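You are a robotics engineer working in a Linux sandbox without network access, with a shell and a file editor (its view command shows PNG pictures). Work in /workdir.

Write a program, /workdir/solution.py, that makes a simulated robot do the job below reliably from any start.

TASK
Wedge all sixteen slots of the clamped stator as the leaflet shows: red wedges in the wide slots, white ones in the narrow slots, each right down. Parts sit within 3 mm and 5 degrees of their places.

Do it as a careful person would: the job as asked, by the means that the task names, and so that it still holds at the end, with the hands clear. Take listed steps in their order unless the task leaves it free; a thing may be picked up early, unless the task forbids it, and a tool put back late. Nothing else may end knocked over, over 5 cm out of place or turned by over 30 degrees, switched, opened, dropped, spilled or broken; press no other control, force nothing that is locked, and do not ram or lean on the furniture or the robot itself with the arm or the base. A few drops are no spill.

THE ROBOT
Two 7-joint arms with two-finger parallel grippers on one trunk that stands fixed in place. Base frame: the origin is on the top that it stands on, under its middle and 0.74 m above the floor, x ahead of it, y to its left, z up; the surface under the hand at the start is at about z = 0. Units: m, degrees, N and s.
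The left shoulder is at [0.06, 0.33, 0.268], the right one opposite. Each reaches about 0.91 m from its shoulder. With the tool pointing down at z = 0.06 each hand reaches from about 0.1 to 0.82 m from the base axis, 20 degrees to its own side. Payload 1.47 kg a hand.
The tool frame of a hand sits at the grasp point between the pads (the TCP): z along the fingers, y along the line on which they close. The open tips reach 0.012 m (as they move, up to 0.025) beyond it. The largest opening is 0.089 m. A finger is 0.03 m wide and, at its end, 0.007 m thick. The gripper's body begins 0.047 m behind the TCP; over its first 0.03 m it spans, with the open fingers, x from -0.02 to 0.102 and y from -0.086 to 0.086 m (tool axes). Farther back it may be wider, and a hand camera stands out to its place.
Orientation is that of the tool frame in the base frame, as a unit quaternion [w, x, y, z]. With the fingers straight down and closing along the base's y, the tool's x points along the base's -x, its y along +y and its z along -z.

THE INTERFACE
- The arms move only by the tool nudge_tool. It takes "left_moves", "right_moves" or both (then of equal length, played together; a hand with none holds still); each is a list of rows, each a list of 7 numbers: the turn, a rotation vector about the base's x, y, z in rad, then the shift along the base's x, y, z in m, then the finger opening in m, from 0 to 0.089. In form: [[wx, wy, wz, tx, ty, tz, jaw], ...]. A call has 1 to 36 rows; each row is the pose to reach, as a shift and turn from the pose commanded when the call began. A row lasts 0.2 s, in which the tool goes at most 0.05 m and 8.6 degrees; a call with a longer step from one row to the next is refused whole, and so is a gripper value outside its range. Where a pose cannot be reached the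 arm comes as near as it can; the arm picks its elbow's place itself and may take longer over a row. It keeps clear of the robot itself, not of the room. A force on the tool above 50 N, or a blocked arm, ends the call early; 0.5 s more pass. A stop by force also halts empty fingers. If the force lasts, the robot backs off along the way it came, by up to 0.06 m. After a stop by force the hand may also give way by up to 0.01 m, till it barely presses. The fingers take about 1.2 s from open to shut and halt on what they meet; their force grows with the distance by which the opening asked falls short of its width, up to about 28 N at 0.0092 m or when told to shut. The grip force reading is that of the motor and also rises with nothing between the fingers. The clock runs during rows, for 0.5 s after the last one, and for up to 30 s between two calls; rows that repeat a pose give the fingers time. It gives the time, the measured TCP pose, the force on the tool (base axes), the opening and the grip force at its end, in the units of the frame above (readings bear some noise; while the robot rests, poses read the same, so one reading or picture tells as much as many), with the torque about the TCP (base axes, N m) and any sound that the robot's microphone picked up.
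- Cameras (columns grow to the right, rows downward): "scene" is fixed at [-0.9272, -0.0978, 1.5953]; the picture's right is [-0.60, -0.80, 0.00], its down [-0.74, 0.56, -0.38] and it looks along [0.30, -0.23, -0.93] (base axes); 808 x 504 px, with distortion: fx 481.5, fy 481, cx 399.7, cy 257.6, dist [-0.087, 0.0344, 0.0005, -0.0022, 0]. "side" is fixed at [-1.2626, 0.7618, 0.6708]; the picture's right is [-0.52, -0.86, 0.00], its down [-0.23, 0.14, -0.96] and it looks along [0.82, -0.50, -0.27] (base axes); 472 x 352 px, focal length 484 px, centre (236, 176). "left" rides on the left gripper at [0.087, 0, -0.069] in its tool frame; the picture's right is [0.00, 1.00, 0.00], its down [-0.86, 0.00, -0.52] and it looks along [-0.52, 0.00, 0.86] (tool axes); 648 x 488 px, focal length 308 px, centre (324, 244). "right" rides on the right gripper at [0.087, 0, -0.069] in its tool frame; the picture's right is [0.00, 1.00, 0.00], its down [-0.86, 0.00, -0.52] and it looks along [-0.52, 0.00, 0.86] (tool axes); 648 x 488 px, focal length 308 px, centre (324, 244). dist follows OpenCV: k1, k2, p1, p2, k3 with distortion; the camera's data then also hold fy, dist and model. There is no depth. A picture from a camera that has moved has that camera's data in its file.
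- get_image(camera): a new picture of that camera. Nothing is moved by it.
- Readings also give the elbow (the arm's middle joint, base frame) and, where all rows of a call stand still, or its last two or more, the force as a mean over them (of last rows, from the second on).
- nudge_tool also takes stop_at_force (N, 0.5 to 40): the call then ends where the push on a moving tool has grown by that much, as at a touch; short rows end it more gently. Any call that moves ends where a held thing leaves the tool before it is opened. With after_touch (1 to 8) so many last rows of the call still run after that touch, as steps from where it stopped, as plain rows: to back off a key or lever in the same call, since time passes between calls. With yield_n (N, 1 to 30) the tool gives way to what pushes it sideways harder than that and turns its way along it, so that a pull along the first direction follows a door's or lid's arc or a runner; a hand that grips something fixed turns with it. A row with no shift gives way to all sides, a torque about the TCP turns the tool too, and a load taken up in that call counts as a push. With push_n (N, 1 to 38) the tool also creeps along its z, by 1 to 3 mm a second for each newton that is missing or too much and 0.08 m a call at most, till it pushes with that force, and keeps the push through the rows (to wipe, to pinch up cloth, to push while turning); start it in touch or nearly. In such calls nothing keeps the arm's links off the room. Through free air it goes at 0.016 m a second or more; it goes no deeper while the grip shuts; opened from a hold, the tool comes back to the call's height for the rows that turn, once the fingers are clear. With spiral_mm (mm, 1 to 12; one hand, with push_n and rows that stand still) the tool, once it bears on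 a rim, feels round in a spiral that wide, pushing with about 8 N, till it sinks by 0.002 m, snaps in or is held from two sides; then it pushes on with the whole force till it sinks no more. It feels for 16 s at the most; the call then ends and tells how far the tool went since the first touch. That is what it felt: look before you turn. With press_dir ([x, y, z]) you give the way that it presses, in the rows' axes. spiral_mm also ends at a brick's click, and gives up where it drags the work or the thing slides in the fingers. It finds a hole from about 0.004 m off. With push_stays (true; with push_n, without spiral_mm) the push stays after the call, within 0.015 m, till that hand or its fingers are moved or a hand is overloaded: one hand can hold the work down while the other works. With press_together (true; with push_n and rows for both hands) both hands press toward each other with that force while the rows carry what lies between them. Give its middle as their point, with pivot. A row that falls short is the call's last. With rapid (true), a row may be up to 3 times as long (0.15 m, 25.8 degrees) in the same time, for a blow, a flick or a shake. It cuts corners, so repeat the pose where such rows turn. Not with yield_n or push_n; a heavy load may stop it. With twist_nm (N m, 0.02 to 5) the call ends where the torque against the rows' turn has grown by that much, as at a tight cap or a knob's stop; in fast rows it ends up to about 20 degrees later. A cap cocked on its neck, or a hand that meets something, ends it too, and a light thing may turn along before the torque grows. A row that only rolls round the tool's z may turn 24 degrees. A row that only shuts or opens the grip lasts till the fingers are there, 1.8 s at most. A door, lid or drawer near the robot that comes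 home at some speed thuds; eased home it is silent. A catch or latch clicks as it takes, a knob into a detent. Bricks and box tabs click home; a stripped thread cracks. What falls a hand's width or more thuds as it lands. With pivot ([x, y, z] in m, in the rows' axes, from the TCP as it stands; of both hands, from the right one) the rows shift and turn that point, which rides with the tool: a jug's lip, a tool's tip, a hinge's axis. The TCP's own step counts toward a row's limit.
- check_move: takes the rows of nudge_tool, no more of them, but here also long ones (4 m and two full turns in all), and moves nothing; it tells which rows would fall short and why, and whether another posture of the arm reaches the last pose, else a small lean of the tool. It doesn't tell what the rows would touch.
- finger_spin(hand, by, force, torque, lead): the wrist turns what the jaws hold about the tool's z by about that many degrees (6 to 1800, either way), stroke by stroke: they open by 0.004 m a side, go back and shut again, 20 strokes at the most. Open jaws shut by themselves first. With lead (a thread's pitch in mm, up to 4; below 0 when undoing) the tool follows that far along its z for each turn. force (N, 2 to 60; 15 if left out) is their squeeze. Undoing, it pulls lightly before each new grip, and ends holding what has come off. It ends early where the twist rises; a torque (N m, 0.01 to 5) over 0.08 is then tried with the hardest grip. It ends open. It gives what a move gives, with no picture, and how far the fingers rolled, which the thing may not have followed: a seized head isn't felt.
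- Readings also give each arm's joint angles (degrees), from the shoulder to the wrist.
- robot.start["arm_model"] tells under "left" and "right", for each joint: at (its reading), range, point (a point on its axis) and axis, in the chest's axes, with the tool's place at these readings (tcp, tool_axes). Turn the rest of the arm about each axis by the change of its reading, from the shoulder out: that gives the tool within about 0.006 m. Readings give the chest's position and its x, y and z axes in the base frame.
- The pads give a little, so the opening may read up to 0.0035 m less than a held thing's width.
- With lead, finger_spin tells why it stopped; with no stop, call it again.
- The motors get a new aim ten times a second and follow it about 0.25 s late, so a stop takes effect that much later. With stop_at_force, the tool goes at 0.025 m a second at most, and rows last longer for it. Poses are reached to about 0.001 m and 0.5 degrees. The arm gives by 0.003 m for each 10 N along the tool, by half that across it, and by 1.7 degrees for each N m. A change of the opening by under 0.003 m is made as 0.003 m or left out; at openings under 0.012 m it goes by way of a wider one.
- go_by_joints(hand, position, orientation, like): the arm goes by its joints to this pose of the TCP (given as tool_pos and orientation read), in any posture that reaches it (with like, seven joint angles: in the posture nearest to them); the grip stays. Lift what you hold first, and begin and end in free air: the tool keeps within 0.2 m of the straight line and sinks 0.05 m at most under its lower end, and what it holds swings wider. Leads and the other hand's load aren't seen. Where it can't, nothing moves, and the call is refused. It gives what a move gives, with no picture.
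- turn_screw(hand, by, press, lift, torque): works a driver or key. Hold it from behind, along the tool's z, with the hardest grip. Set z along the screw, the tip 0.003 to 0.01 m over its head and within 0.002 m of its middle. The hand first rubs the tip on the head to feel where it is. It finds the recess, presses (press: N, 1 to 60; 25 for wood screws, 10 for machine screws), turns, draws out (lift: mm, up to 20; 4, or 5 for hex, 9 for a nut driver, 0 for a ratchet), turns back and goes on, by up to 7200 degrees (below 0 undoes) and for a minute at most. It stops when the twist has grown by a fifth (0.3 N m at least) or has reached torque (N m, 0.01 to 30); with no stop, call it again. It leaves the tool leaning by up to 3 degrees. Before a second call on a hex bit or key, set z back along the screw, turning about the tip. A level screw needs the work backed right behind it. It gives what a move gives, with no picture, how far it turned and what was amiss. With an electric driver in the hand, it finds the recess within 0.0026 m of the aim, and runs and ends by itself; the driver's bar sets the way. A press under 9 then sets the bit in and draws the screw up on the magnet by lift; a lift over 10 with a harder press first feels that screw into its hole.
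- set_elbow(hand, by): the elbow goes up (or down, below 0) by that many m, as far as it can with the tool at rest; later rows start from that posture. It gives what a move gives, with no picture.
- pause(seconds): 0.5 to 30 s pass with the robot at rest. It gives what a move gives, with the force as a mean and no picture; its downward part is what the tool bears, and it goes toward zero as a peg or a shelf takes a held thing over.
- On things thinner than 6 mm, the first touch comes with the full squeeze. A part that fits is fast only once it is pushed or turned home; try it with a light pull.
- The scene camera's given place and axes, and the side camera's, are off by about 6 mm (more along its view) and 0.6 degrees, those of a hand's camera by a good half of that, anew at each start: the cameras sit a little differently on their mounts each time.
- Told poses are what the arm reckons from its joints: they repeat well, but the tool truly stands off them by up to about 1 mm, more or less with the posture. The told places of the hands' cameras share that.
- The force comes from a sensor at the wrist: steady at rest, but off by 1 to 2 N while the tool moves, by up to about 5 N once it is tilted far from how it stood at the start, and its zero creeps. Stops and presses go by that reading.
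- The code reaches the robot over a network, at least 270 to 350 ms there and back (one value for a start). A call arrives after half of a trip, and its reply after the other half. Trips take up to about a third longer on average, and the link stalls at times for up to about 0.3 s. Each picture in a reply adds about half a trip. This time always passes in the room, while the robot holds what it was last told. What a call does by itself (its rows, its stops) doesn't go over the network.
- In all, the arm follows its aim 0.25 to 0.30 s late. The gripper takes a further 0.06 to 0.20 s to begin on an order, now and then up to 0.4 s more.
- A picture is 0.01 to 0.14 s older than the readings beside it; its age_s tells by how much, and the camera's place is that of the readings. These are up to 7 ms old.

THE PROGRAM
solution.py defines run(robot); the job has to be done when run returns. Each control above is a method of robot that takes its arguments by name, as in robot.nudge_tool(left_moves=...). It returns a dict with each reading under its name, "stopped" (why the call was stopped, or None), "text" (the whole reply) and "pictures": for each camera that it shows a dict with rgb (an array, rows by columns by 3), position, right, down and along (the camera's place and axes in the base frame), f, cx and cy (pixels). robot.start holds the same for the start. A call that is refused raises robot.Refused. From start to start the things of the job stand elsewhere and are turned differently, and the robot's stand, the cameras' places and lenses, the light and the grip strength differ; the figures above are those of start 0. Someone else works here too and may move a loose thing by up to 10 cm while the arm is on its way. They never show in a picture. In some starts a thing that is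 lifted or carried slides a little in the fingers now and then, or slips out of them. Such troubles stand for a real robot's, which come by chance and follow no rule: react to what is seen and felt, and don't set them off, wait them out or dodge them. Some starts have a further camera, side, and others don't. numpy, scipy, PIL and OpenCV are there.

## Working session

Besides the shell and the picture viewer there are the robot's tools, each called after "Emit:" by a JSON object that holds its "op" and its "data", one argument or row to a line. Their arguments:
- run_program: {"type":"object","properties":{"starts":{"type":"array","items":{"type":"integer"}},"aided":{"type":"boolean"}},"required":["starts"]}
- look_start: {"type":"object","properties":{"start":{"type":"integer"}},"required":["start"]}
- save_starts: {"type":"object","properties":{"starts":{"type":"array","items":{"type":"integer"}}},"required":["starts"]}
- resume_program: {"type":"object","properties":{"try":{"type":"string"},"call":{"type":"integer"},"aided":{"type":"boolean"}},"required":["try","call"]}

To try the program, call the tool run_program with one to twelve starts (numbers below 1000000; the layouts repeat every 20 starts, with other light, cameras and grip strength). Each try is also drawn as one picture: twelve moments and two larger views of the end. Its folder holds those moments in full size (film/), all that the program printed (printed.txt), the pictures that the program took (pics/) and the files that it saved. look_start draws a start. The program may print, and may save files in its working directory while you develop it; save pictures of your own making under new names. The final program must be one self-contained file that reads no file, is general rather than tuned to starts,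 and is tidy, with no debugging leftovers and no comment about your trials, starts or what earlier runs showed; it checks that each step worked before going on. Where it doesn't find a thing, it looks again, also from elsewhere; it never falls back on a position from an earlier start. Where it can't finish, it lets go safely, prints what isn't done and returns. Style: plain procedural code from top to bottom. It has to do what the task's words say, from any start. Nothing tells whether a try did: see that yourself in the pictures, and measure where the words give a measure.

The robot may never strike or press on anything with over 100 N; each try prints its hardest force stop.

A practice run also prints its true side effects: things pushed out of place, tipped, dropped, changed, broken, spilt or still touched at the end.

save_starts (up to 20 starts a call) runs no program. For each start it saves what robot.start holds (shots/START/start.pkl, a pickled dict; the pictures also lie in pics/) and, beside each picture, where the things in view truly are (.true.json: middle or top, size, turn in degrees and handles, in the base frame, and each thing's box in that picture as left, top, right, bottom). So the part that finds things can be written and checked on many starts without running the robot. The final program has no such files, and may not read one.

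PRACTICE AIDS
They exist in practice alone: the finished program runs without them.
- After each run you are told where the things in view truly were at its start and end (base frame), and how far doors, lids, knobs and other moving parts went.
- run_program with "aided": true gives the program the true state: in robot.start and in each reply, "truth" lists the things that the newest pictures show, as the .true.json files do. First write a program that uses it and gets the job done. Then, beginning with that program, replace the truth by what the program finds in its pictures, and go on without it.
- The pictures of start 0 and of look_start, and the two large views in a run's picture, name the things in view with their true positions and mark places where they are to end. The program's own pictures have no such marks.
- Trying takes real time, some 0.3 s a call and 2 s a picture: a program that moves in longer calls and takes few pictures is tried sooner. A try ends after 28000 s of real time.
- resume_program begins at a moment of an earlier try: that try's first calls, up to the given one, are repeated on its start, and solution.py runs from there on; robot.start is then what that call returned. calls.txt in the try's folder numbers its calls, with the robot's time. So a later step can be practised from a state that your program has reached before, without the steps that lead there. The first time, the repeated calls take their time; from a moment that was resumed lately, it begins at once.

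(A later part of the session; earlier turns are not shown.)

Emit:
{"op": "run_program", "data": {
  "starts": [10,31,34,7,24,3,6,8,12,13,15,16],
  "aided": true
}}

```text
start 10: the program ran to its end; ended at 357 s after 135 calls; force stops 0; side effects: none; picture: runs/014_start10/film.png
truly, at the start (base frame, m): narrow wedge middle [0.231, -0.288, 0.026], turned -75.0 degrees; narrow wedge middle [0.241, -0.325, 0.026], turned -75.0 degrees; narrow wedge middle [0.266, -0.279, 0.026], turned -75.0 degrees; narrow wedge middle [0.276, -0.316, 0.026], turned -75.0 degrees; narrow wedge middle [0.301, -0.27, 0.026], turned -75.0 degrees; narrow wedge middle [0.311, -0.306, 0.026], turned -75.0 degrees; wide wedge middle [0.371, 0.097, 0.026], turned -108.0 degrees; narrow wedge middle [0.335, -0.26, 0.026], turned -75.0 degrees; narrow wedge middle [0.345, -0.297, 0.026], turned -75.0 degrees; stator leaflet middle [0.577, -0.103, 0.133], turned -95.0 degrees; narrow wedge block middle [0.288, -0.293, 0.009], turned -75.0 degrees; wide wedge block middle [0.314, 0.095, 0.009], turned -108.0 degrees; spinner nut middle [0.302, 0.222, 0.012], turned -90.0 degrees; fan impeller middle [0.402, 0.315, 0.011], turned -90.0 degrees
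truly, at the end (base frame, m): wide wedge middle [0.362, -0.097, 0.052], turned -101.0 degrees; wide wedge middle [0.332, -0.127, 0.052], turned 11.0 degrees; wide wedge middle [0.317, -0.127, 0.052], turned -11.0 degrees; wide wedge middle [0.288, -0.097, 0.052], turned -79.0 degrees; wide wedge middle [0.288, -0.083, 0.052], turned -101.0 degrees; wide wedge middle [0.318, -0.053, 0.052], turned 11.0 degrees; wide wedge middle [0.332, -0.053, 0.052], turned -13.0 degrees; wide wedge middle [0.362, -0.083, 0.052], turned -78.0 degrees
Not done: the left arm was stopped on its way (out of reach)
Slots wedged: 8 of 16

start 31: the program ran to its end; ended at 629 s after 229 calls; force stops 0; side effects: none; picture: runs/014_start31/film.png
truly, at the start (base frame, m): wide wedge middle [0.139, 0.24, 0.026], turned -71.0 degrees; wide wedge middle [0.151, 0.204, 0.026], turned -71.0 degrees; narrow wedge middle [0.215, -0.118, 0.026], turned -101.0 degrees; wide wedge middle [0.173, 0.251, 0.026], turned -71.0 degrees; wide wedge middle [0.185, 0.215, 0.026], turned -71.0 degrees; narrow wedge middle [0.258, -0.088, 0.026], turned -101.0 degrees; narrow wedge middle [0.25, -0.125, 0.026], turned -101.0 degrees; wide wedge middle [0.207, 0.263, 0.026], turned -71.0 degrees; wide wedge middle [0.22, 0.227, 0.026], turned -71.0 degrees; narrow wedge middle [0.293, -0.095, 0.026], turned -101.0 degrees; narrow wedge middle [0.285, -0.132, 0.026], turned -101.0 degrees; wide wedge middle [0.241, 0.275, 0.026], turned -71.0 degrees; wide wedge middle [0.254, 0.239, 0.026], turned -71.0 degrees; narrow wedge middle [0.328, -0.102, 0.026], turned -101.0 degrees; narrow wedge middle [0.321, -0.139, 0.026], turned -101.0 degrees; stator leaflet middle [0.525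, 0.002, 0.133], turned -85.0 degrees
truly, at the end (base frame, m): wide wedge middle [0.362, 0.053, 0.052], turned 80.0 degrees; wide wedge middle [0.317, 0.023, 0.052], turned 169.0 degrees; narrow wedge middle [0.304, 0.029, 0.052], turned -34.0 degrees; narrow wedge middle [0.356, 0.039, 0.052], turned -123.0 degrees; wide wedge middle [0.332, 0.024, 0.052], turned -169.0 degrees; wide wedge middle [0.288, 0.053, 0.052], turned -78.0 degrees; narrow wedge middle [0.294, 0.081, 0.052], turned -124.0 degrees; narrow wedge middle [0.346, 0.029, 0.052], turned -146.0 degrees; wide wedge middle [0.288, 0.067, 0.052], turned -101.0 degrees; wide wedge middle [0.318, 0.097, 0.052], turned 11.0 degrees; narrow wedge middle [0.346, 0.091, 0.052], turned -36.0 degrees; narrow wedge middle [0.294, 0.039, 0.052], turned -56.0 degrees; wide wedge middle [0.332, 0.097, 0.052], turned -12.0 degrees; wide wedge middle [0.362, 0.067, 0.052], turned -77.0 degrees; narrow wedge middle [0.356, 0.081, 0.052], turned -56.0 degrees; narrow wedge middle [0.304, 0.091, 0.052], turned -146.0 degrees
Slots wedged: 16 of 16

start 34: the program ran to its end; ended at 628 s after 225 calls; force stops 0; side effects: none; picture: runs/014_start34/film.png
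truly, at the start (base frame, m): wide wedge middle [0.163, 0.264, 0.026], turned -103.0 degrees; wide wedge middle [0.154, 0.227, 0.026], turned -103.0 degrees; narrow wedge middle [0.186, -0.187, 0.026], turned -94.0 degrees; narrow wedge middle [0.183, -0.225, 0.026], turned -94.0 degrees; wide wedge middle [0.198, 0.256, 0.026], turned -103.0 degrees; wide wedge middle [0.189, 0.219, 0.026], turned -103.0 degrees; narrow wedge middle [0.221, -0.189, 0.026], turned -94.0 degrees; narrow wedge middle [0.219, -0.227, 0.026], turned -94.0 degrees; wide wedge middle [0.233, 0.248, 0.026], turned -103.0 degrees; wide wedge middle [0.225, 0.211, 0.026], turned -103.0 degrees; narrow wedge middle [0.257, -0.192, 0.026], turned -94.0 degrees; narrow wedge middle [0.255, -0.23, 0.026], turned -94.0 degrees; wide wedge middle [0.268, 0.24, 0.026], turned -103.0 degrees; wide wedge middle [0.26, 0.203, 0.026], turned -103.0 degrees; narrow wedge middle [0.293, -0.195, 0.026], turned -94.0 degrees; narrow wedge middle [0.291, -0.232, 0.026], turned -94.0 degrees
truly, at the end (base frame, m): wide wedge middle [0.262, 0.003, 0.052], turned -102.0 degrees; wide wedge middle [0.232, -0.026, 0.052], turned 12.0 degrees; narrow wedge middle [0.204, -0.021, 0.052], turned -33.0 degrees; narrow wedge middle [0.256, -0.01, 0.052], turned 56.0 degrees; wide wedge middle [0.218, -0.027, 0.052], turned -10.0 degrees; wide wedge middle [0.188, 0.003, 0.052], turned -79.0 degrees; narrow wedge middle [0.194, -0.011, 0.052], turned -55.0 degrees; narrow wedge middle [0.246, -0.021, 0.052], turned -147.0 degrees; wide wedge middle [0.188, 0.017, 0.052], turned -101.0 degrees; wide wedge middle [0.218, 0.047, 0.052], turned 12.0 degrees; narrow wedge middle [0.204, 0.041, 0.052], turned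 -146.0 degrees; narrow wedge middle [0.194, 0.031, 0.052], turned -124.0 degrees; wide wedge middle [0.232, 0.047, 0.052], turned -11.0 degrees; wide wedge middle [0.262, 0.017, 0.052], turned -79.0 degrees; narrow wedge middle [0.256, 0.031, 0.052], turned -57.0 degrees; narrow wedge middle [0.246, 0.041, 0.052], turned -34.0 degrees
Slots wedged: 16 of 16

start 7: the program ran to its end; ended at 588 s after 220 calls; force stops 0; side effects: none; picture: runs/014_start7/film.png
truly, at the start (base frame, m): wide wedge middle [0.229, 0.226, 0.026], turned -78.0 degrees; wide wedge middle [0.237, 0.189, 0.026], turned -78.0 degrees; narrow wedge middle [0.157, -0.122, 0.026], turned -98.0 degrees; wide wedge middle [0.264, 0.233, 0.026], turned -78.0 degrees; wide wedge middle [0.272, 0.196, 0.026], turned -78.0 degrees; wide wedge middle [0.3, 0.24, 0.026], turned -78.0 degrees; wide wedge middle [0.307, 0.203, 0.026], turned -78.0 degrees; wide wedge middle [0.335, 0.247, 0.026], turned -78.0 degrees; wide wedge middle [0.343, 0.21, 0.026], turned -78.0 degrees; narrow wedge middle [0.264, -0.138, 0.026], turned -98.0 degrees; narrow wedge middle [0.259, -0.176, 0.026], turned -98.0 degrees; stator leaflet middle [0.524, -0.1, 0.133], turned -91.0 degrees; wide wedge block middle [0.286, 0.218, 0.009], turned -78.0 degrees; spinner nut middle [0.302, 0.322, 0.012], turned -90.0 degrees; fan impeller middle [0.402, 0.415, 0.011], turned -90.0 degrees; drive collar middle [0.298, 0.38, 0.005], turned -90.0 degrees
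truly, at the end (base frame, m): wide wedge middle [0.362, 0.003, 0.052], turned -101.0 degrees; wide wedge middle [0.318, -0.027, 0.052], turned -12.0 degrees; narrow wedge middle [0.294, 0.031, 0.052], turned -122.0 degrees; narrow wedge middle [0.346, -0.021, 0.052], turned 34.0 degrees; wide wedge middle [0.332, -0.026, 0.052], turned 11.0 degrees; wide wedge middle [0.288, 0.003, 0.052], turned -79.0 degrees; narrow wedge middle [0.304, 0.041, 0.052], turned -146.0 degrees; narrow wedge middle [0.304, -0.021, 0.052], turned -33.0 degrees; wide wedge middle [0.288, 0.017, 0.052], turned -101.0 degrees; wide wedge middle [0.318, 0.047, 0.052], turned 12.0 degrees; narrow wedge middle [0.346, 0.041, 0.052], turned -34.0 degrees; narrow wedge middle [0.294, -0.011, 0.052], turned -56.0 degrees; wide wedge middle [0.332, 0.047, 0.052], turned -12.0 degrees; wide wedge middle [0.361, 0.018, 0.052], turned -78.0 degrees; narrow wedge middle [0.356, 0.031, 0.052], turned -57.0 degrees; narrow wedge middle [0.259, -0.209, 0.002], turned 87.0 degrees
Slots wedged: 15 of 16

start 24: the program ran to its end; ended at 551 s after 202 calls; force stops 0; side effects: none; picture: runs/014_start24/film.png
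truly, at the start (base frame, m): wide wedge middle [0.169, 0.303, 0.026], turned -117.0 degrees; wide wedge middle [0.151, 0.269, 0.026], turned -117.0 degrees; narrow wedge middle [0.141, -0.1, 0.026], turned -117.0 degrees; narrow wedge middle [0.123, -0.134, 0.026], turned -117.0 degrees; wide wedge middle [0.201, 0.287, 0.026], turned -117.0 degrees; wide wedge middle [0.183, 0.253, 0.026], turned -117.0 degrees; narrow wedge middle [0.173, -0.117, 0.026], turned -117.0 degrees; narrow wedge middle [0.156, -0.151, 0.026], turned -117.0 degrees; wide wedge middle [0.233, 0.27, 0.026], turned -117.0 degrees; wide wedge middle [0.215, 0.236, 0.026], turned -117.0 degrees; narrow wedge middle [0.205, -0.133, 0.026], turned -117.0 degrees; narrow wedge middle [0.188, -0.167, 0.026], turned -117.0 degrees; wide wedge middle [0.265, 0.254, 0.026], turned -117.0 degrees; wide wedge middle [0.247, 0.22, 0.026], turned -117.0 degrees; narrow wedge middle [0.237, -0.149, 0.026], turned -117.0 degrees; narrow wedge middle [0.22, -0.183, 0.026], turned -117.0 degrees
truly, at the end (base frame, m): wide wedge middle [0.207, 0.294, 0.026], turned -124.0 degrees; wide wedge middle [0.185, 0.263, 0.026], turned -124.0 degrees; narrow wedge middle [0.204, 0.091, 0.052], turned -147.0 degrees; narrow wedge middle [0.246, 0.029, 0.052], turned 37.0 degrees; wide wedge middle [0.189, 0.053, 0.052], turned -79.0 degrees; wide wedge middle [0.205, 0.048, 0.05], turned 106.0 degrees; narrow wedge middle [0.194, 0.081, 0.052], turned -124.0 degrees; narrow wedge middle [0.256, 0.039, 0.052], turned 56.0 degrees; wide wedge middle [0.218, 0.097, 0.052], turned 11.0 degrees; wide wedge middle [0.188, 0.067, 0.052], turned -100.0 degrees; narrow wedge middle [0.246, 0.091, 0.052], turned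 -33.0 degrees; narrow wedge middle [0.204, 0.029, 0.052], turned 146.0 degrees; wide wedge middle [0.262, 0.067, 0.052], turned -79.0 degrees; wide wedge middle [0.232, 0.097, 0.052], turned -11.0 degrees; narrow wedge middle [0.256, 0.081, 0.052], turned -57.0 degrees; narrow wedge middle [0.194, 0.039, 0.052], turned -56.0 degrees
Not done: the right arm was stopped on its way (out of reach)
Slots wedged: 13 of 16

start 3: the program ran to its end; ended at 596 s after 225 calls; force stops 0; side effects: none; picture: runs/014_start3/film.png
truly, at the start (base frame, m): wide wedge middle [0.266, 0.124, 0.026], turned -89.0 degrees; wide wedge middle [0.267, 0.086, 0.026], turned -89.0 degrees; narrow wedge middle [0.277, -0.199, 0.026], turned -109.0 degrees; narrow wedge middle [0.264, -0.235, 0.026], turned -109.0 degrees; wide wedge middle [0.302, 0.125, 0.026], turned -89.0 degrees; wide wedge middle [0.303, 0.087, 0.026], turned -89.0 degrees; narrow wedge middle [0.311, -0.211, 0.026], turned -109.0 degrees; narrow wedge middle [0.298, -0.247, 0.026], turned -109.0 degrees; stator leaflet middle [0.572, -0.011, 0.133], turned -82.0 degrees; wide wedge block middle [0.248, 0.104, 0.009], turned -89.0 degrees; narrow wedge block middle [0.253, -0.211, 0.009], turned -109.0 degrees; spinner nut middle [0.302, 0.272, 0.012], turned -90.0 degrees; drive collar middle [0.298, 0.33, 0.005], turned -90.0 degrees; fan impeller middle [0.402, 0.365, 0.011], turned -90.0 degrees; motor rotor middle [0.275, 0.405, 0.065], turned -90.0 degrees
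truly, at the end (base frame, m): wide wedge middle [0.362, -0.047, 0.052], turned -101.0 degrees; wide wedge middle [0.318, -0.076, 0.052], turned -11.0 degrees; narrow wedge middle [0.304, -0.071, 0.052], turned -35.0 degrees; narrow wedge middle [0.356, -0.061, 0.052], turned 54.0 degrees; wide wedge middle [0.332, -0.077, 0.052], turned 11.0 degrees; wide wedge middle [0.289, -0.032, 0.052], turned -101.0 degrees; narrow wedge middle [0.294, -0.019, 0.052], turned -124.0 degrees; narrow wedge middle [0.346, -0.071, 0.052], turned -146.0 degrees; wide wedge middle [0.288, -0.047, 0.052], turned -79.0 degrees; wide wedge middle [0.333, -0.003, 0.052], turned -12.0 degrees; narrow wedge middle [0.346, -0.009, 0.052], turned -32.0 degrees; narrow wedge middle [0.294, -0.061, 0.052], turned -56.0 degrees; wide wedge middle [0.318, -0.003, 0.052], turned 11.0 degrees; wide wedge middle [0.362, -0.032, 0.052], turned -79.0 degrees; narrow wedge middle [0.356, -0.019, 0.052], turned -56.0 degrees; narrow wedge middle [0.304, -0.009, 0.052], turned -146.0 degrees
Slots wedged: 16 of 16

start 6: the program ran to its end; ended at 589 s after 223 calls; force stops 0; side effects: none; picture: runs/014_start6/film.png
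truly, at the start (base frame, m): wide wedge middle [0.261, 0.22, 0.026], turned -99.0 degrees; wide wedge middle [0.297, 0.215, 0.026], turned -99.0 degrees; wide wedge middle [0.291, 0.177, 0.026], turned -99.0 degrees; wide wedge middle [0.332, 0.209, 0.026], turned -99.0 degrees; wide wedge middle [0.327, 0.172, 0.026], turned -99.0 degrees; wide wedge middle [0.368, 0.204, 0.026], turned -99.0 degrees; wide wedge middle [0.362, 0.166, 0.026], turned -99.0 degrees; stator leaflet middle [0.553, 0.013, 0.133], turned -82.0 degrees; wide wedge block middle [0.312, 0.193, 0.009], turned -99.0 degrees; spinner nut middle [0.302, 0.322, 0.012], turned -90.0 degrees; drive collar middle [0.298, 0.38, 0.005], turned -90.0 degrees; fan impeller middle [0.402, 0.415, 0.011], turned -90.0 degrees; small thumb nut middle [0.245, 0.337, 0.007], turned -90.0 degrees; motor rotor middle [0.275, 0.455, 0.065], turned -90.0 degrees; small thumb nut middle [0.245, 0.385, 0.007], turned -90.0 degrees; rotor block middle [0.275, 0.455, 0.013], turned -90.0 degrees
truly, at the end (base frame, m): wide wedge middle [0.362, 0.003, 0.052], turned -101.0 degrees; wide wedge middle [0.332, -0.027, 0.052], turned 9.0 degrees; narrow wedge middle [0.294, -0.011, 0.052], turned -56.0 degrees; narrow wedge middle [0.356, -0.011, 0.052], turned -124.0 degrees; wide wedge middle [0.318, -0.027, 0.052], turned -11.0 degrees; wide wedge middle [0.288, 0.003, 0.052], turned -79.0 degrees; narrow wedge middle [0.294, 0.031, 0.052], turned -124.0 degrees; narrow wedge middle [0.346, -0.021, 0.052], turned -147.0 degrees; wide wedge middle [0.288, 0.018, 0.052], turned -100.0 degrees; wide wedge middle [0.318, 0.047, 0.052], turned 12.0 degrees; narrow wedge middle [0.346, 0.041, 0.052], turned -34.0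 degrees; narrow wedge middle [0.304, -0.021, 0.052], turned -33.0 degrees; wide wedge middle [0.332, 0.047, 0.052], turned -11.0 degrees; wide wedge middle [0.361, 0.017, 0.052], turned -79.0 degrees; narrow wedge middle [0.356, 0.031, 0.052], turned -57.0 degrees; narrow wedge middle [0.304, 0.041, 0.052], turned -146.0 degrees
Slots wedged: 16 of 16

start 8: the program ran to its end; ended at 599 s after 234 calls; force stops 0; side effects: none; picture: runs/014_start8/film.png
truly, at the start (base frame, m): wide wedge middle [0.189, 0.196, 0.026], turned -83.0 degrees; wide wedge middle [0.194, 0.158, 0.026], turned -83.0 degrees; wide wedge middle [0.225, 0.201, 0.026], turned -83.0 degrees; wide wedge middle [0.23, 0.163, 0.026], turned -83.0 degrees; wide wedge middle [0.261, 0.205, 0.026], turned -83.0 degrees; wide wedge middle [0.266, 0.168, 0.026], turned -83.0 degrees; narrow wedge middle [0.299, -0.16, 0.026], turned -66.0 degrees; narrow wedge middle [0.314, -0.195, 0.026], turned -66.0 degrees; wide wedge middle [0.296, 0.21, 0.026], turned -83.0 degrees; wide wedge middle [0.301, 0.172, 0.026], turned -83.0 degrees; narrow wedge middle [0.332, -0.145, 0.026], turned -66.0 degrees; narrow wedge middle [0.347, -0.18, 0.026], turned -66.0 degrees; stator leaflet middle [0.546, 0.065, 0.133], turned -86.0 degrees; narrow wedge block middle [0.29, -0.185, 0.009], turned -66.0 degrees; wide wedge block middle [0.245, 0.184, 0.009], turned -83.0 degrees; spinner nut middle [0.302, 0.322, 0.012], turned -90.0 degrees
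truly, at the end (base frame, m): wide wedge middle [0.362, 0.003, 0.052], turned -101.0 degrees; wide wedge middle [0.318, -0.027, 0.052], turned -11.0 degrees; narrow wedge middle [0.346, -0.021, 0.052], turned -146.0 degrees; narrow wedge middle [0.356, -0.011, 0.052], turned -124.0 degrees; wide wedge middle [0.332, -0.026, 0.052], turned 11.0 degrees; wide wedge middle [0.288, 0.018, 0.052], turned -101.0 degrees; narrow wedge middle [0.294, -0.011, 0.052], turned -56.0 degrees; narrow wedge middle [0.304, -0.021, 0.052], turned -32.0 degrees; wide wedge middle [0.288, 0.003, 0.052], turned -78.0 degrees; wide wedge middle [0.318, 0.047, 0.052], turned 10.0 degrees; narrow wedge middle [0.304, 0.041, 0.052], turned -146.0 degrees; narrow wedge middle [0.294, 0.031, 0.052], turned -124.0 degrees; wide wedge middle [0.332, 0.047, 0.052], turned -11.0 degrees; wide wedge middle [0.362, 0.017, 0.052], turned -79.0 degrees; narrow wedge middle [0.356, 0.031, 0.052], turned -56.0 degrees; narrow wedge middle [0.346, 0.041, 0.052], turned -35.0 degrees
Slots wedged: 16 of 16

start 12: the program ran to its end; ended at 582 s after 220 calls; force stops 0; side effects: none; picture: runs/014_start12/film.png
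truly, at the start (base frame, m): wide wedge middle [0.274, 0.219, 0.026], turned -76.0 degrees; wide wedge middle [0.284, 0.182, 0.026], turned -76.0 degrees; narrow wedge middle [0.208, -0.166, 0.026], turned -85.0 degrees; narrow wedge middle [0.211, -0.203, 0.026], turned -85.0 degrees; wide wedge middle [0.309, 0.227, 0.026], turned -76.0 degrees; wide wedge middle [0.319, 0.19, 0.026], turned -76.0 degrees; narrow wedge middle [0.243, -0.162, 0.026], turned -85.0 degrees; narrow wedge middle [0.247, -0.2, 0.026], turned -85.0 degrees; wide wedge middle [0.344, 0.236, 0.026], turned -76.0 degrees; wide wedge middle [0.353, 0.199, 0.026], turned -76.0 degrees; narrow wedge middle [0.279, -0.159, 0.026], turned -85.0 degrees; narrow wedge middle [0.283, -0.197, 0.026], turned -85.0 degrees; wide wedge middle [0.379, 0.245, 0.026], turned -76.0 degrees; wide wedge middle [0.388, 0.208, 0.026], turned -76.0 degrees; narrow wedge middle [0.315, -0.155, 0.026], turned -85.0 degrees; narrow wedge middle [0.319, -0.193, 0.026], turned -85.0 degrees
truly, at the end (base frame, m): wide wedge middle [0.362, 0.003, 0.052], turned -101.0 degrees; wide wedge middle [0.333, -0.027, 0.052], turned 11.0 degrees; narrow wedge middle [0.346, -0.021, 0.052], turned -146.0 degrees; narrow wedge middle [0.356, -0.011, 0.052], turned -124.0 degrees; wide wedge middle [0.317, -0.027, 0.052], turned -11.0 degrees; wide wedge middle [0.288, 0.003, 0.052], turned -79.0 degrees; narrow wedge middle [0.294, -0.011, 0.052], turned -56.0 degrees; narrow wedge middle [0.304, -0.021, 0.052], turned -31.0 degrees; wide wedge middle [0.288, 0.017, 0.052], turned -101.0 degrees; wide wedge middle [0.318, 0.047, 0.052], turned 11.0 degrees; narrow wedge middle [0.304, 0.041, 0.052], turned -146.0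 degrees; narrow wedge middle [0.294, 0.031, 0.052], turned -124.0 degrees; wide wedge middle [0.333, 0.047, 0.052], turned -11.0 degrees; wide wedge middle [0.362, 0.017, 0.052], turned -79.0 degrees; narrow wedge middle [0.356, 0.031, 0.052], turned -56.0 degrees; narrow wedge middle [0.346, 0.041, 0.052], turned -34.0 degrees
Slots wedged: 16 of 16

start 13: the program ran to its end; ended at 587 s after 228 calls; force stops 0; side effects: none; picture: runs/014_start13/film.png
truly, at the start (base frame, m): wide wedge middle [0.261, 0.222, 0.026], turned -71.0 degrees; wide wedge middle [0.273, 0.186, 0.026], turned -71.0 degrees; narrow wedge middle [0.244, -0.216, 0.026], turned -65.0 degrees; wide wedge middle [0.295, 0.234, 0.026], turned -71.0 degrees; wide wedge middle [0.307, 0.198, 0.026], turned -71.0 degrees; narrow wedge middle [0.26, -0.166, 0.026], turned -65.0 degrees; narrow wedge middle [0.277, -0.2, 0.026], turned -65.0 degrees; wide wedge middle [0.329, 0.245, 0.026], turned -71.0 degrees; wide wedge middle [0.341, 0.209, 0.026], turned -71.0 degrees; narrow wedge middle [0.309, -0.185, 0.026], turned -65.0 degrees; wide wedge middle [0.363, 0.257, 0.026], turned -71.0 degrees; wide wedge middle [0.375, 0.221, 0.026], turned -71.0 degrees; narrow wedge middle [0.326, -0.135, 0.026], turned -65.0 degrees; narrow wedge middle [0.342, -0.17, 0.026], turned -65.0 degrees; wide wedge block middle [0.318, 0.221, 0.009], turned -71.0 degrees; spinner nut middle [0.302, 0.322, 0.012], turned -90.0 degrees
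truly, at the end (base frame, m): wide wedge middle [0.362, 0.003, 0.052], turned -101.0 degrees; wide wedge middle [0.318, -0.026, 0.052], turned -11.0 degrees; narrow wedge middle [0.346, -0.021, 0.052], turned -145.0 degrees; narrow wedge middle [0.356, -0.011, 0.052], turned -123.0 degrees; wide wedge middle [0.333, -0.026, 0.052], turned 11.0 degrees; wide wedge middle [0.288, 0.003, 0.052], turned -79.0 degrees; narrow wedge middle [0.294, -0.011, 0.052], turned -57.0 degrees; narrow wedge middle [0.304, -0.021, 0.052], turned -34.0 degrees; wide wedge middle [0.288, 0.017, 0.052], turned -101.0 degrees; wide wedge middle [0.318, 0.047, 0.052], turned 11.0 degrees; narrow wedge middle [0.304, 0.041, 0.052], turned -144.0 degrees; narrow wedge middle [0.294, 0.031, 0.052], turned -124.0 degrees; wide wedge middle [0.332, 0.047, 0.052], turned -12.0 degrees; wide wedge middle [0.362, 0.018, 0.052], turned -78.0 degrees; narrow wedge middle [0.356, 0.031, 0.052], turned -56.0 degrees; narrow wedge middle [0.346, 0.041, 0.052], turned -33.0 degrees
Slots wedged: 16 of 16

start 15: the program ran to its end; ended at 588 s after 220 calls; force stops 0; side effects: none; picture: runs/014_start15/film.png
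truly, at the start (base frame, m): wide wedge middle [0.297, 0.238, 0.026], turned -74.0 degrees; wide wedge middle [0.307, 0.202, 0.026], turned -74.0 degrees; wide wedge middle [0.331, 0.248, 0.026], turned -74.0 degrees; wide wedge middle [0.342, 0.212, 0.026], turned -74.0 degrees; wide wedge middle [0.366, 0.258, 0.026], turned -74.0 degrees; wide wedge middle [0.377, 0.222, 0.026], turned -74.0 degrees; narrow wedge middle [0.266, -0.124, 0.026], turned -106.0 degrees; wide wedge middle [0.401, 0.268, 0.026], turned -74.0 degrees; wide wedge middle [0.411, 0.232, 0.026], turned -74.0 degrees; narrow wedge middle [0.3, -0.134, 0.026], turned -106.0 degrees; narrow wedge middle [0.29, -0.17, 0.026], turned -106.0 degrees; stator leaflet middle [0.562, 0.114, 0.133], turned -86.0 degrees; narrow wedge block middle [0.243, -0.137, 0.009], turned -106.0 degrees; wide wedge block middle [0.354, 0.235, 0.009], turned -74.0 degrees; spinner nut middle [0.302, 0.372, 0.012], turned -90.0 degrees; small thumb nut middle [0.245, 0.387, 0.007], turned -90.0 degrees
truly, at the end (base frame, m): wide wedge middle [0.361, 0.053, 0.052], turned -101.0 degrees; wide wedge middle [0.332, 0.024, 0.052], turned 11.0 degrees; narrow wedge middle [0.294, 0.039, 0.052], turned -56.0 degrees; narrow wedge middle [0.356, 0.04, 0.052], turned -125.0 degrees; wide wedge middle [0.318, 0.023, 0.052], turned -11.0 degrees; wide wedge middle [0.288, 0.053, 0.052], turned -79.0 degrees; narrow wedge middle [0.294, 0.081, 0.052], turned -124.0 degrees; narrow wedge middle [0.346, 0.029, 0.052], turned -146.0 degrees; wide wedge middle [0.288, 0.067, 0.052], turned -102.0 degrees; wide wedge middle [0.318, 0.097, 0.052], turned 11.0 degrees; narrow wedge middle [0.346, 0.091, 0.052], turned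 -31.0 degrees; narrow wedge middle [0.304, 0.029, 0.052], turned -33.0 degrees; wide wedge middle [0.332, 0.097, 0.052], turned -12.0 degrees; wide wedge middle [0.362, 0.068, 0.052], turned -79.0 degrees; narrow wedge middle [0.356, 0.081, 0.052], turned -57.0 degrees; narrow wedge middle [0.304, 0.091, 0.052], turned -146.0 degrees
Slots wedged: 16 of 16

start 16: the program ran to its end; ended at 588 s after 221 calls; force stops 0; side effects: none; picture: runs/014_start16/film.png
truly, at the start (base frame, m): wide wedge middle [0.191, 0.215, 0.026], turned -91.0 degrees; wide wedge middle [0.191, 0.177, 0.026], turned -91.0 degrees; narrow wedge middle [0.153, -0.147, 0.026], turned -86.0 degrees; narrow wedge middle [0.155, -0.184, 0.026], turned -86.0 degrees; wide wedge middle [0.227, 0.214, 0.026], turned -91.0 degrees; wide wedge middle [0.227, 0.176, 0.026], turned -91.0 degrees; narrow wedge middle [0.188, -0.144, 0.026], turned -86.0 degrees; narrow wedge middle [0.191, -0.182, 0.026], turned -86.0 degrees; wide wedge middle [0.263, 0.214, 0.026], turned -91.0 degrees; wide wedge middle [0.263, 0.176, 0.026], turned -91.0 degrees; narrow wedge middle [0.224, -0.141, 0.026], turned -86.0 degrees; narrow wedge middle [0.227, -0.179, 0.026], turned -86.0 degrees; wide wedge middle [0.299, 0.213, 0.026], turned -91.0 degrees; wide wedge middle [0.299, 0.175, 0.026], turned -91.0 degrees; narrow wedge middle [0.26, -0.138, 0.026], turned -86.0 degrees; narrow wedge middle [0.263, -0.176, 0.026], turned -86.0 degrees
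truly, at the end (base frame, m): wide wedge middle [0.362, 0.003, 0.052], turned -101.0 degrees; wide wedge middle [0.332, -0.026, 0.052], turned 11.0 degrees; narrow wedge middle [0.304, -0.021, 0.052], turned -34.0 degrees; narrow wedge middle [0.356, -0.01, 0.052], turned 56.0 degrees; wide wedge middle [0.318, -0.026, 0.052], turned -11.0 degrees; wide wedge middle [0.288, 0.003, 0.052], turned -79.0 degrees; narrow wedge middle [0.294, 0.031, 0.052], turned -124.0 degrees; narrow wedge middle [0.346, -0.021, 0.052], turned -145.0 degrees; wide wedge middle [0.288, 0.018, 0.052], turned -102.0 degrees; wide wedge middle [0.318, 0.047, 0.052], turned 11.0 degrees; narrow wedge middle [0.304, 0.041, 0.052], turned -146.0 degrees; narrow wedge middle [0.294, -0.011, 0.052], turned -56.0 degrees; wide wedge middle [0.332, 0.047, 0.052], turned -11.0 degrees; wide wedge middle [0.361, 0.018, 0.052], turned -78.0 degrees; narrow wedge middle [0.356, 0.031, 0.052], turned -58.0 degrees; narrow wedge middle [0.346, 0.041, 0.052], turned -33.0 degrees
Slots wedged: 16 of 16
```

```bash
cd /workdir && for d in runs/014_*; do echo "== $d"; grep -vE "press_home<.*the force on the tool changed" $d/log.txt | grep -E "stopped|out of reach|False|Error|Traceback|truth.*\), \(" | sed -E 's/the commanded pose.*//; s/<wedge_slots//' | cut -c1-250 | head -8; grep filled_slots\ - $d/log.txt; done
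```

```text
== runs/014_start10
      truth [('wide', [0.27, 0.129, 0.026], -108.0, 5), ('wide', [0.318, -0.127, 0.11], -11.0, 0)]
      truth [('wide', [0.271, 0.129, 0.026], -108.0, 5), ('wide', [0.333, -0.127, 0.11], 11.0, 0)]
131 348.2 nudge l travel<survey<find_block [0.3244, -0.1588, 0.3997] F [-0.2, 1.1, -0.3] w 0.0888 [44, 44, 31, 26, -1, 121, -111]  left hand out of reach, approached as far as the arm can: row 4 (row 4: the arm is stretched; short by 0.01 m and 3.0 d
       filled_slots -> {0, 3, 4, 7, 8, 11, 12, 15}
== runs/014_start12
      truth [('wide', [0.307, 0.227, 0.026], -76.0, 5), ('wide', [0.318, 0.046, 0.11], 11.0, 1)]
      truth [('wide', [0.307, 0.227, 0.026], -76.0, 5), ('wide', [0.288, 0.017, 0.11], -101.0, 0)]
      truth [('wide', [0.306, 0.226, 0.026], -76.0, 5), ('wide', [0.288, 0.002, 0.111], -79.0, 0)]
      truth [('wide', [0.28, 0.181, 0.026], -76.0, 4), ('wide', [0.317, -0.026, 0.111], -11.0, 1)]
      truth [('wide', [0.27, 0.218, 0.026], -76.0, 4), ('wide', [0.332, -0.027, 0.11], 11.0, 0)]
150 390.7 nudge l insert_wedge [0.3473, 0.0395, 0.1309] F [-0.2, -0.2, 0.0] w 0.0028 [29, -3, 15, 138, 1, 45, 10] stopped in row 9 (left hand): the force on the tool changed by as much as was asked; 
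       filled_slots -> {0, 3, 4, 7, 8, 11, 12, 15}
       filled_slots -> {0, 1, 2, 3, 4, 5, 6, 7, 8, 9, 10, 11, 12, 13, 14, 15}
== runs/014_start13
65 149.5 nudge r take_wedge [0.3423, 0.2095, 0.092] F [-0.3, 0.2, -0.1] w 0.0 [44, 37, 22, 90, -16, 55, -36] stopped in row 5 (right hand): the held thing left the tool; 
172 438.0 nudge l take_wedge [0.3083, -0.1841, 0.0915] F [-0.1, -0.1, -0.3] w 0.0 [43, 30, 24, 102, -15, 50, 9] stopped in row 5 (left hand): the held thing left the tool; 
       filled_slots -> {0, 3, 4, 7, 8, 11, 12, 15}
       filled_slots -> {0, 1, 2, 3, 4, 5, 6, 7, 8, 9, 10, 11, 12, 13, 14, 15}
== runs/014_start15
160 422.0 nudge l insert_wedge [0.304, 0.0903, 0.1305] F [-0.3, -0.2, -0.1] w 0.0026 [23, -17, 20, 151, 8, 45, -108] stopped in row 9 (left hand): the force on the tool changed by as much as was asked; 
162 426.8 nudge l insert_wedge [0.3036, 0.09, 0.1125] F [0.5, 0.2, -0.3] w 0.0026 [23, -14, 21, 152, 7, 41, -107] stopped in row 12 (left hand): the force on the tool changed by as much as was asked; 
       filled_slots -> {0, 3, 4, 7, 8, 11, 12, 15}
       filled_slots -> {0, 1, 2, 3, 4, 5, 6, 7, 8, 9, 10, 11, 12, 13, 14, 15}
== runs/014_start16
      truth [('narr', [0.153, -0.185, 0.026], -86.0, 5), ('narr', [0.345, -0.021, 0.108], -146.0, 0)]
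       filled_slots -> {0, 3, 4, 7, 8, 11, 12, 15}
       filled_slots -> {0, 1, 2, 3, 4, 5, 6, 7, 8, 9, 10, 11, 12, 13, 14, 15}
== runs/014_start24
      truth [('wide', [0.206, 0.294, 0.026], -124.0, 5), ('wide', [0.185, 0.263, 0.026], -124.0, 5), ('wide', [0.236, 0.274, 0.026], -124.0, 5), ('wide', [0.215, 0.243, 0.026], -124.0, 5), ('wide', [0.266, 0.254, 0.026], -124.0, 5), ('wide', [0.245, 
      truth [('wide', [0.206, 0.294, 0.026], -124.0, 5), ('wide', [0.185, 0.263, 0.026], -124.0, 5), ('wide', [0.236, 0.274, 0.026], -124.0, 5), ('wide', [0.215, 0.242, 0.026], -124.0, 5), ('wide', [0.266, 0.254, 0.026], -124.0, 5), ('wide', [0.245, 
      truth [('wide', [0.206, 0.294, 0.026], -124.0, 5), ('wide', [0.185, 0.263, 0.026], -124.0, 5), ('wide', [0.236, 0.274, 0.026], -124.0, 5), ('wide', [0.215, 0.242, 0.026], -124.0, 5), ('wide', [0.266, 0.254, 0.026], -124.0, 5), ('wide', [0.245, 
      truth [('wide', [0.207, 0.294, 0.026], -124.0, 5), ('wide', [0.185, 0.263, 0.026], -124.0, 5), ('wide', [0.236, 0.274, 0.026], -124.0, 5), ('wide', [0.215, 0.242, 0.026], -124.0, 5), ('wide', [0.266, 0.254, 0.026], -124.0, 5), ('wide', [0.245, 
      truth [('wide', [0.207, 0.294, 0.026], -124.0, 5), ('wide', [0.185, 0.263, 0.026], -124.0, 5), ('wide', [0.236, 0.274, 0.026], -124.0, 5), ('wide', [0.215, 0.242, 0.026], -124.0, 5), ('wide', [0.266, 0.254, 0.026], -124.0, 5), ('wide', [0.245, 
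      truth [('wide', [0.207, 0.294, 0.026], -124.0, 5), ('wide', [0.185, 0.263, 0.026], -124.0, 4), ('wide', [0.236, 0.274, 0.026], -124.0, 5), ('wide', [0.215, 0.242, 0.026], -124.0, 5), ('wide', [0.219, 0.097, 0.11], 11.0, 0), ('wide', [0.245, 0.2
      truth [('wide', [0.207, 0.294, 0.026], -124.0, 5), ('wide', [0.185, 0.263, 0.026], -124.0, 4), ('wide', [0.236, 0.274, 0.026], -124.0, 5), ('wide', [0.215, 0.242, 0.026], -124.0, 5), ('wide', [0.245, 0.222, 0.026], -124.0, 5)]
      truth [('wide', [0.207, 0.294, 0.026], -124.0, 5), ('wide', [0.185, 0.263, 0.026], -124.0, 5), ('wide', [0.236, 0.274, 0.026], -125.0, 5), ('wide', [0.215, 0.242, 0.026], -124.0, 5), ('wide', [0.188, 0.067, 0.11], -101.0, 0)]
       filled_slots -> {0, 1, 2, 3, 4, 5, 6, 7, 8, 9, 10, 13, 14}
== runs/014_start3
208 547.5 nudge l take_wedge [0.1963, -0.2111, 0.0918] F [-0.1, 0.6, -0.2] w 0.0 [61, 26, 15, 105, -9, 48, 152] stopped in row 5 (left hand): the held thing left the tool; 
       filled_slots -> {0, 3, 4, 7, 8, 11, 12, 15}
       filled_slots -> {0, 1, 2, 3, 4, 5, 6, 7, 8, 9, 10, 11, 12, 13, 14, 15}
== runs/014_start31
      truth [('wide', [0.161, 0.24, 0.026], -79.0, 5), ('wide', [0.169, 0.203, 0.026], -79.0, 5), ('wide', [0.197, 0.247, 0.026], -79.0, 5), ('wide', [0.204, 0.209, 0.026], -79.0, 5), ('wide', [0.232, 0.253, 0.026], -79.0, 5), ('wide', [0.239, 0.216,
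      truth [('wide', [0.162, 0.24, 0.026], -79.0, 5), ('wide', [0.168, 0.203, 0.026], -79.0, 5), ('wide', [0.197, 0.247, 0.026], -79.0, 5), ('wide', [0.204, 0.209, 0.026], -79.0, 5), ('wide', [0.232, 0.253, 0.026], -79.0, 5), ('wide', [0.239, 0.216,
      truth [('wide', [0.162, 0.24, 0.026], -79.0, 5), ('wide', [0.168, 0.203, 0.026], -79.0, 5), ('wide', [0.197, 0.247, 0.026], -79.0, 5), ('wide', [0.204, 0.209, 0.026], -79.0, 5), ('wide', [0.232, 0.253, 0.026], -79.0, 5), ('wide', [0.239, 0.216,
      truth [('wide', [0.162, 0.24, 0.026], -79.0, 5), ('wide', [0.168, 0.203, 0.026], -79.0, 5), ('wide', [0.197, 0.247, 0.026], -79.0, 5), ('wide', [0.204, 0.209, 0.026], -79.0, 5), ('wide', [0.232, 0.253, 0.026], -79.0, 5), ('wide', [0.239, 0.216,
      truth [('wide', [0.162, 0.24, 0.026], -79.0, 5), ('wide', [0.168, 0.203, 0.026], -79.0, 5), ('wide', [0.197, 0.247, 0.026], -79.0, 5), ('wide', [0.204, 0.209, 0.026], -79.0, 5), ('wide', [0.232, 0.253, 0.026], -79.0, 5), ('wide', [0.239, 0.216,
      truth [('wide', [0.161, 0.24, 0.026], -79.0, 5), ('wide', [0.168, 0.203, 0.026], -79.0, 4), ('wide', [0.197, 0.247, 0.026], -79.0, 5), ('wide', [0.204, 0.209, 0.026], -79.0, 5), ('wide', [0.232, 0.253, 0.026], -79.0, 5), ('wide', [0.317, 0.096,
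      truth [('wide', [0.161, 0.24, 0.026], -79.0, 5), ('wide', [0.168, 0.203, 0.026], -79.0, 4), ('wide', [0.197, 0.247, 0.026], -79.0, 5), ('wide', [0.204, 0.209, 0.026], -79.0, 5), ('wide', [0.232, 0.253, 0.026], -79.0, 5)]
      truth [('wide', [0.161, 0.24, 0.026], -79.0, 4), ('wide', [0.168, 0.203, 0.026], -79.0, 4), ('wide', [0.196, 0.247, 0.026], -79.0, 4), ('wide', [0.203, 0.209, 0.026], -79.0, 4), ('wide', [0.288, 0.068, 0.11], -101.0, 0)]
       filled_slots -> {0, 3, 4, 7, 8, 11, 12, 15}
       filled_slots -> {0, 1, 2, 3, 4, 5, 6, 7, 8, 9, 10, 11, 12, 13, 14, 15}
== runs/014_start34
      truth [('wide', [0.185, 0.252, 0.026], -98.0, 5), ('wide', [0.18, 0.214, 0.026], -98.0, 5), ('wide', [0.221, 0.247, 0.026], -98.0, 5), ('wide', [0.216, 0.209, 0.026], -98.0, 5), ('wide', [0.256, 0.242, 0.026], -98.0, 5), ('wide', [0.251, 0.204,
      truth [('wide', [0.186, 0.251, 0.026], -98.0, 5), ('wide', [0.18, 0.214, 0.026], -98.0, 5), ('wide', [0.221, 0.246, 0.026], -98.0, 5), ('wide', [0.216, 0.209, 0.026], -98.0, 5), ('wide', [0.257, 0.241, 0.026], -98.0, 5), ('wide', [0.252, 0.204,
      truth [('wide', [0.186, 0.251, 0.026], -98.0, 5), ('wide', [0.18, 0.214, 0.026], -98.0, 5), ('wide', [0.221, 0.246, 0.026], -98.0, 5), ('wide', [0.216, 0.209, 0.026], -98.0, 5), ('wide', [0.257, 0.241, 0.026], -98.0, 5), ('wide', [0.252, 0.204,
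      truth [('wide', [0.186, 0.251, 0.026], -98.0, 5), ('wide', [0.181, 0.214, 0.026], -98.0, 5), ('wide', [0.221, 0.246, 0.026], -98.0, 5), ('wide', [0.216, 0.209, 0.026], -98.0, 5), ('wide', [0.257, 0.241, 0.026], -98.0, 5), ('wide', [0.252, 0.204
      truth [('wide', [0.186, 0.251, 0.026], -98.0, 5), ('wide', [0.181, 0.214, 0.026], -98.0, 5), ('wide', [0.221, 0.246, 0.026], -98.0, 5), ('wide', [0.216, 0.209, 0.026], -98.0, 5), ('wide', [0.257, 0.241, 0.026], -98.0, 5), ('wide', [0.252, 0.204
      truth [('wide', [0.186, 0.251, 0.026], -98.0, 5), ('wide', [0.181, 0.214, 0.026], -98.0, 5), ('wide', [0.221, 0.246, 0.026], -98.0, 5), ('wide', [0.216, 0.209, 0.026], -98.0, 5), ('wide', [0.257, 0.241, 0.026], -98.0, 5), ('wide', [0.218, 0.046
      truth [('wide', [0.186, 0.251, 0.026], -98.0, 5), ('wide', [0.181, 0.214, 0.026], -98.0, 5), ('wide', [0.221, 0.246, 0.026], -98.0, 5), ('wide', [0.216, 0.209, 0.026], -98.0, 5), ('wide', [0.257, 0.241, 0.026], -98.0, 5)]
      truth [('wide', [0.186, 0.251, 0.026], -98.0, 5), ('wide', [0.181, 0.214, 0.026], -98.0, 5), ('wide', [0.221, 0.246, 0.026], -98.0, 5), ('wide', [0.216, 0.209, 0.026], -98.0, 5), ('wide', [0.189, 0.018, 0.11], -101.0, 0)]
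       filled_slots -> {0, 3, 4, 7, 8, 11, 12, 15}
       filled_slots -> {0, 1, 2, 3, 4, 5, 6, 7, 8, 9, 10, 11, 12, 13, 14, 15}
== runs/014_start6
45 99.7 nudge r take_wedge [0.3625, 0.1667, 0.0925] F [-0.1, 0.3, 0.1] w 0.0 [43, 30, 17, 99, -11, 51, -15] stopped in row 5 (right hand): the held thing left the tool; 
      truth [('narr', [0.153, -0.136, 0.026], -99.0, 5), ('narr', [0.345, -0.022, 0.11], -146.0, 0)]
       filled_slots -> {0, 3, 4, 7, 8, 11, 12, 15}
       filled_slots -> {0, 1, 2, 3, 4, 5, 6, 7, 8, 9, 10, 11, 12, 13, 14, 15}
== runs/014_start7
158 416.0 nudge l travel<insert_wedge [0.2687, -0.1352, 0.1602] F [-0.5, 0.6, 0.1] w 0.0 [33, 13, 34, 114, -9, 54, -34] stopped in row 5 (left hand): the held thing left the tool; 
       insert_wedge -> False
      truth [('narr', [0.304, 0.041, 0.11], -146.0, 0), ('narr', [0.259, -0.209, 0.002], 87.0, 90)]
      truth [('narr', [0.294, 0.031, 0.11], -123.0, 0), ('narr', [0.259, -0.209, 0.002], 87.0, 90)]
183 481.4 nudge l take_wedge [0.2251, -0.169, 0.0926] F [-0.1, 0.1, -0.1] w 0.0 [41, 23, 32, 113, -17, 47, -14] stopped in row 5 (left hand): the held thing left the tool; 
      truth [('narr', [0.295, -0.011, 0.11], -57.0, 0), ('narr', [0.259, -0.209, 0.002], 87.0, 90)]
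      truth [('narr', [0.306, -0.021, 0.11], -34.0, 0), ('narr', [0.259, -0.209, 0.002], 87.0, 90)]
      truth [('narr', [0.347, -0.02, 0.11], 34.0, 0), ('narr', [0.259, -0.209, 0.002], 87.0, 90)]
       filled_slots -> {0, 3, 4, 7, 8, 11, 12, 15}
       filled_slots -> {0, 1, 2, 3, 4, 5, 6, 7, 8, 9, 10, 11, 12, 13, 15}
== runs/014_start8
174 445.7 nudge l insert_wedge [0.2954, 0.0308, 0.1312] F [-0.6, 0.4, -0.2] w 0.0029 [26, -9, 25, 143, 6, 45, -76] stopped in row 9 (left hand): the force on the tool changed by as much as was asked; 
176 449.2 nudge l insert_wedge [0.2943, 0.0291, 0.1312] F [-0.4, 0.4, 0.5] w 0.0029 [26, -9, 25, 143, 6, 45, -75] stopped in row 7 (left hand): the force on the tool changed by as much as was asked; 
178 452.8 nudge l insert_wedge [0.2959, 0.032, 0.1319] F [0.4, 0.2, -0.2] w 0.0029 [26, -9, 25, 143, 6, 45, -76] stopped in row 7 (left hand): the force on the tool changed by as much as was asked; 
180 456.1 nudge l insert_wedge [0.2958, 0.0307, 0.1317] F [0.2, 0.0, -0.6] w 0.0029 [26, -9, 25, 143, 6, 45, -76] stopped in row 6 (left hand): the force on the tool changed by as much as was asked; 
222 568.1 nudge l insert_wedge [0.3568, -0.0102, 0.1313] F [0.1, 0.2, -0.5] w 0.0029 [16, 4, 32, 129, -3, 46, -71] stopped in row 8 (left hand): the force on the tool changed by as much as was asked; 
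224 571.3 nudge l insert_wedge [0.3585, -0.0096, 0.1325] F [-0.5, 0.4, -0.2] w 0.0029 [16, 4, 32, 129, -3, 46, -72] stopped in row 6 (left hand): the force on the tool changed by as much as was asked; 
       filled_slots -> {0, 3, 4, 7, 8, 11, 12, 15}
       filled_slots -> {0, 1, 2, 3, 4, 5, 6, 7, 8, 9, 10, 11, 12, 13, 14, 15}
```

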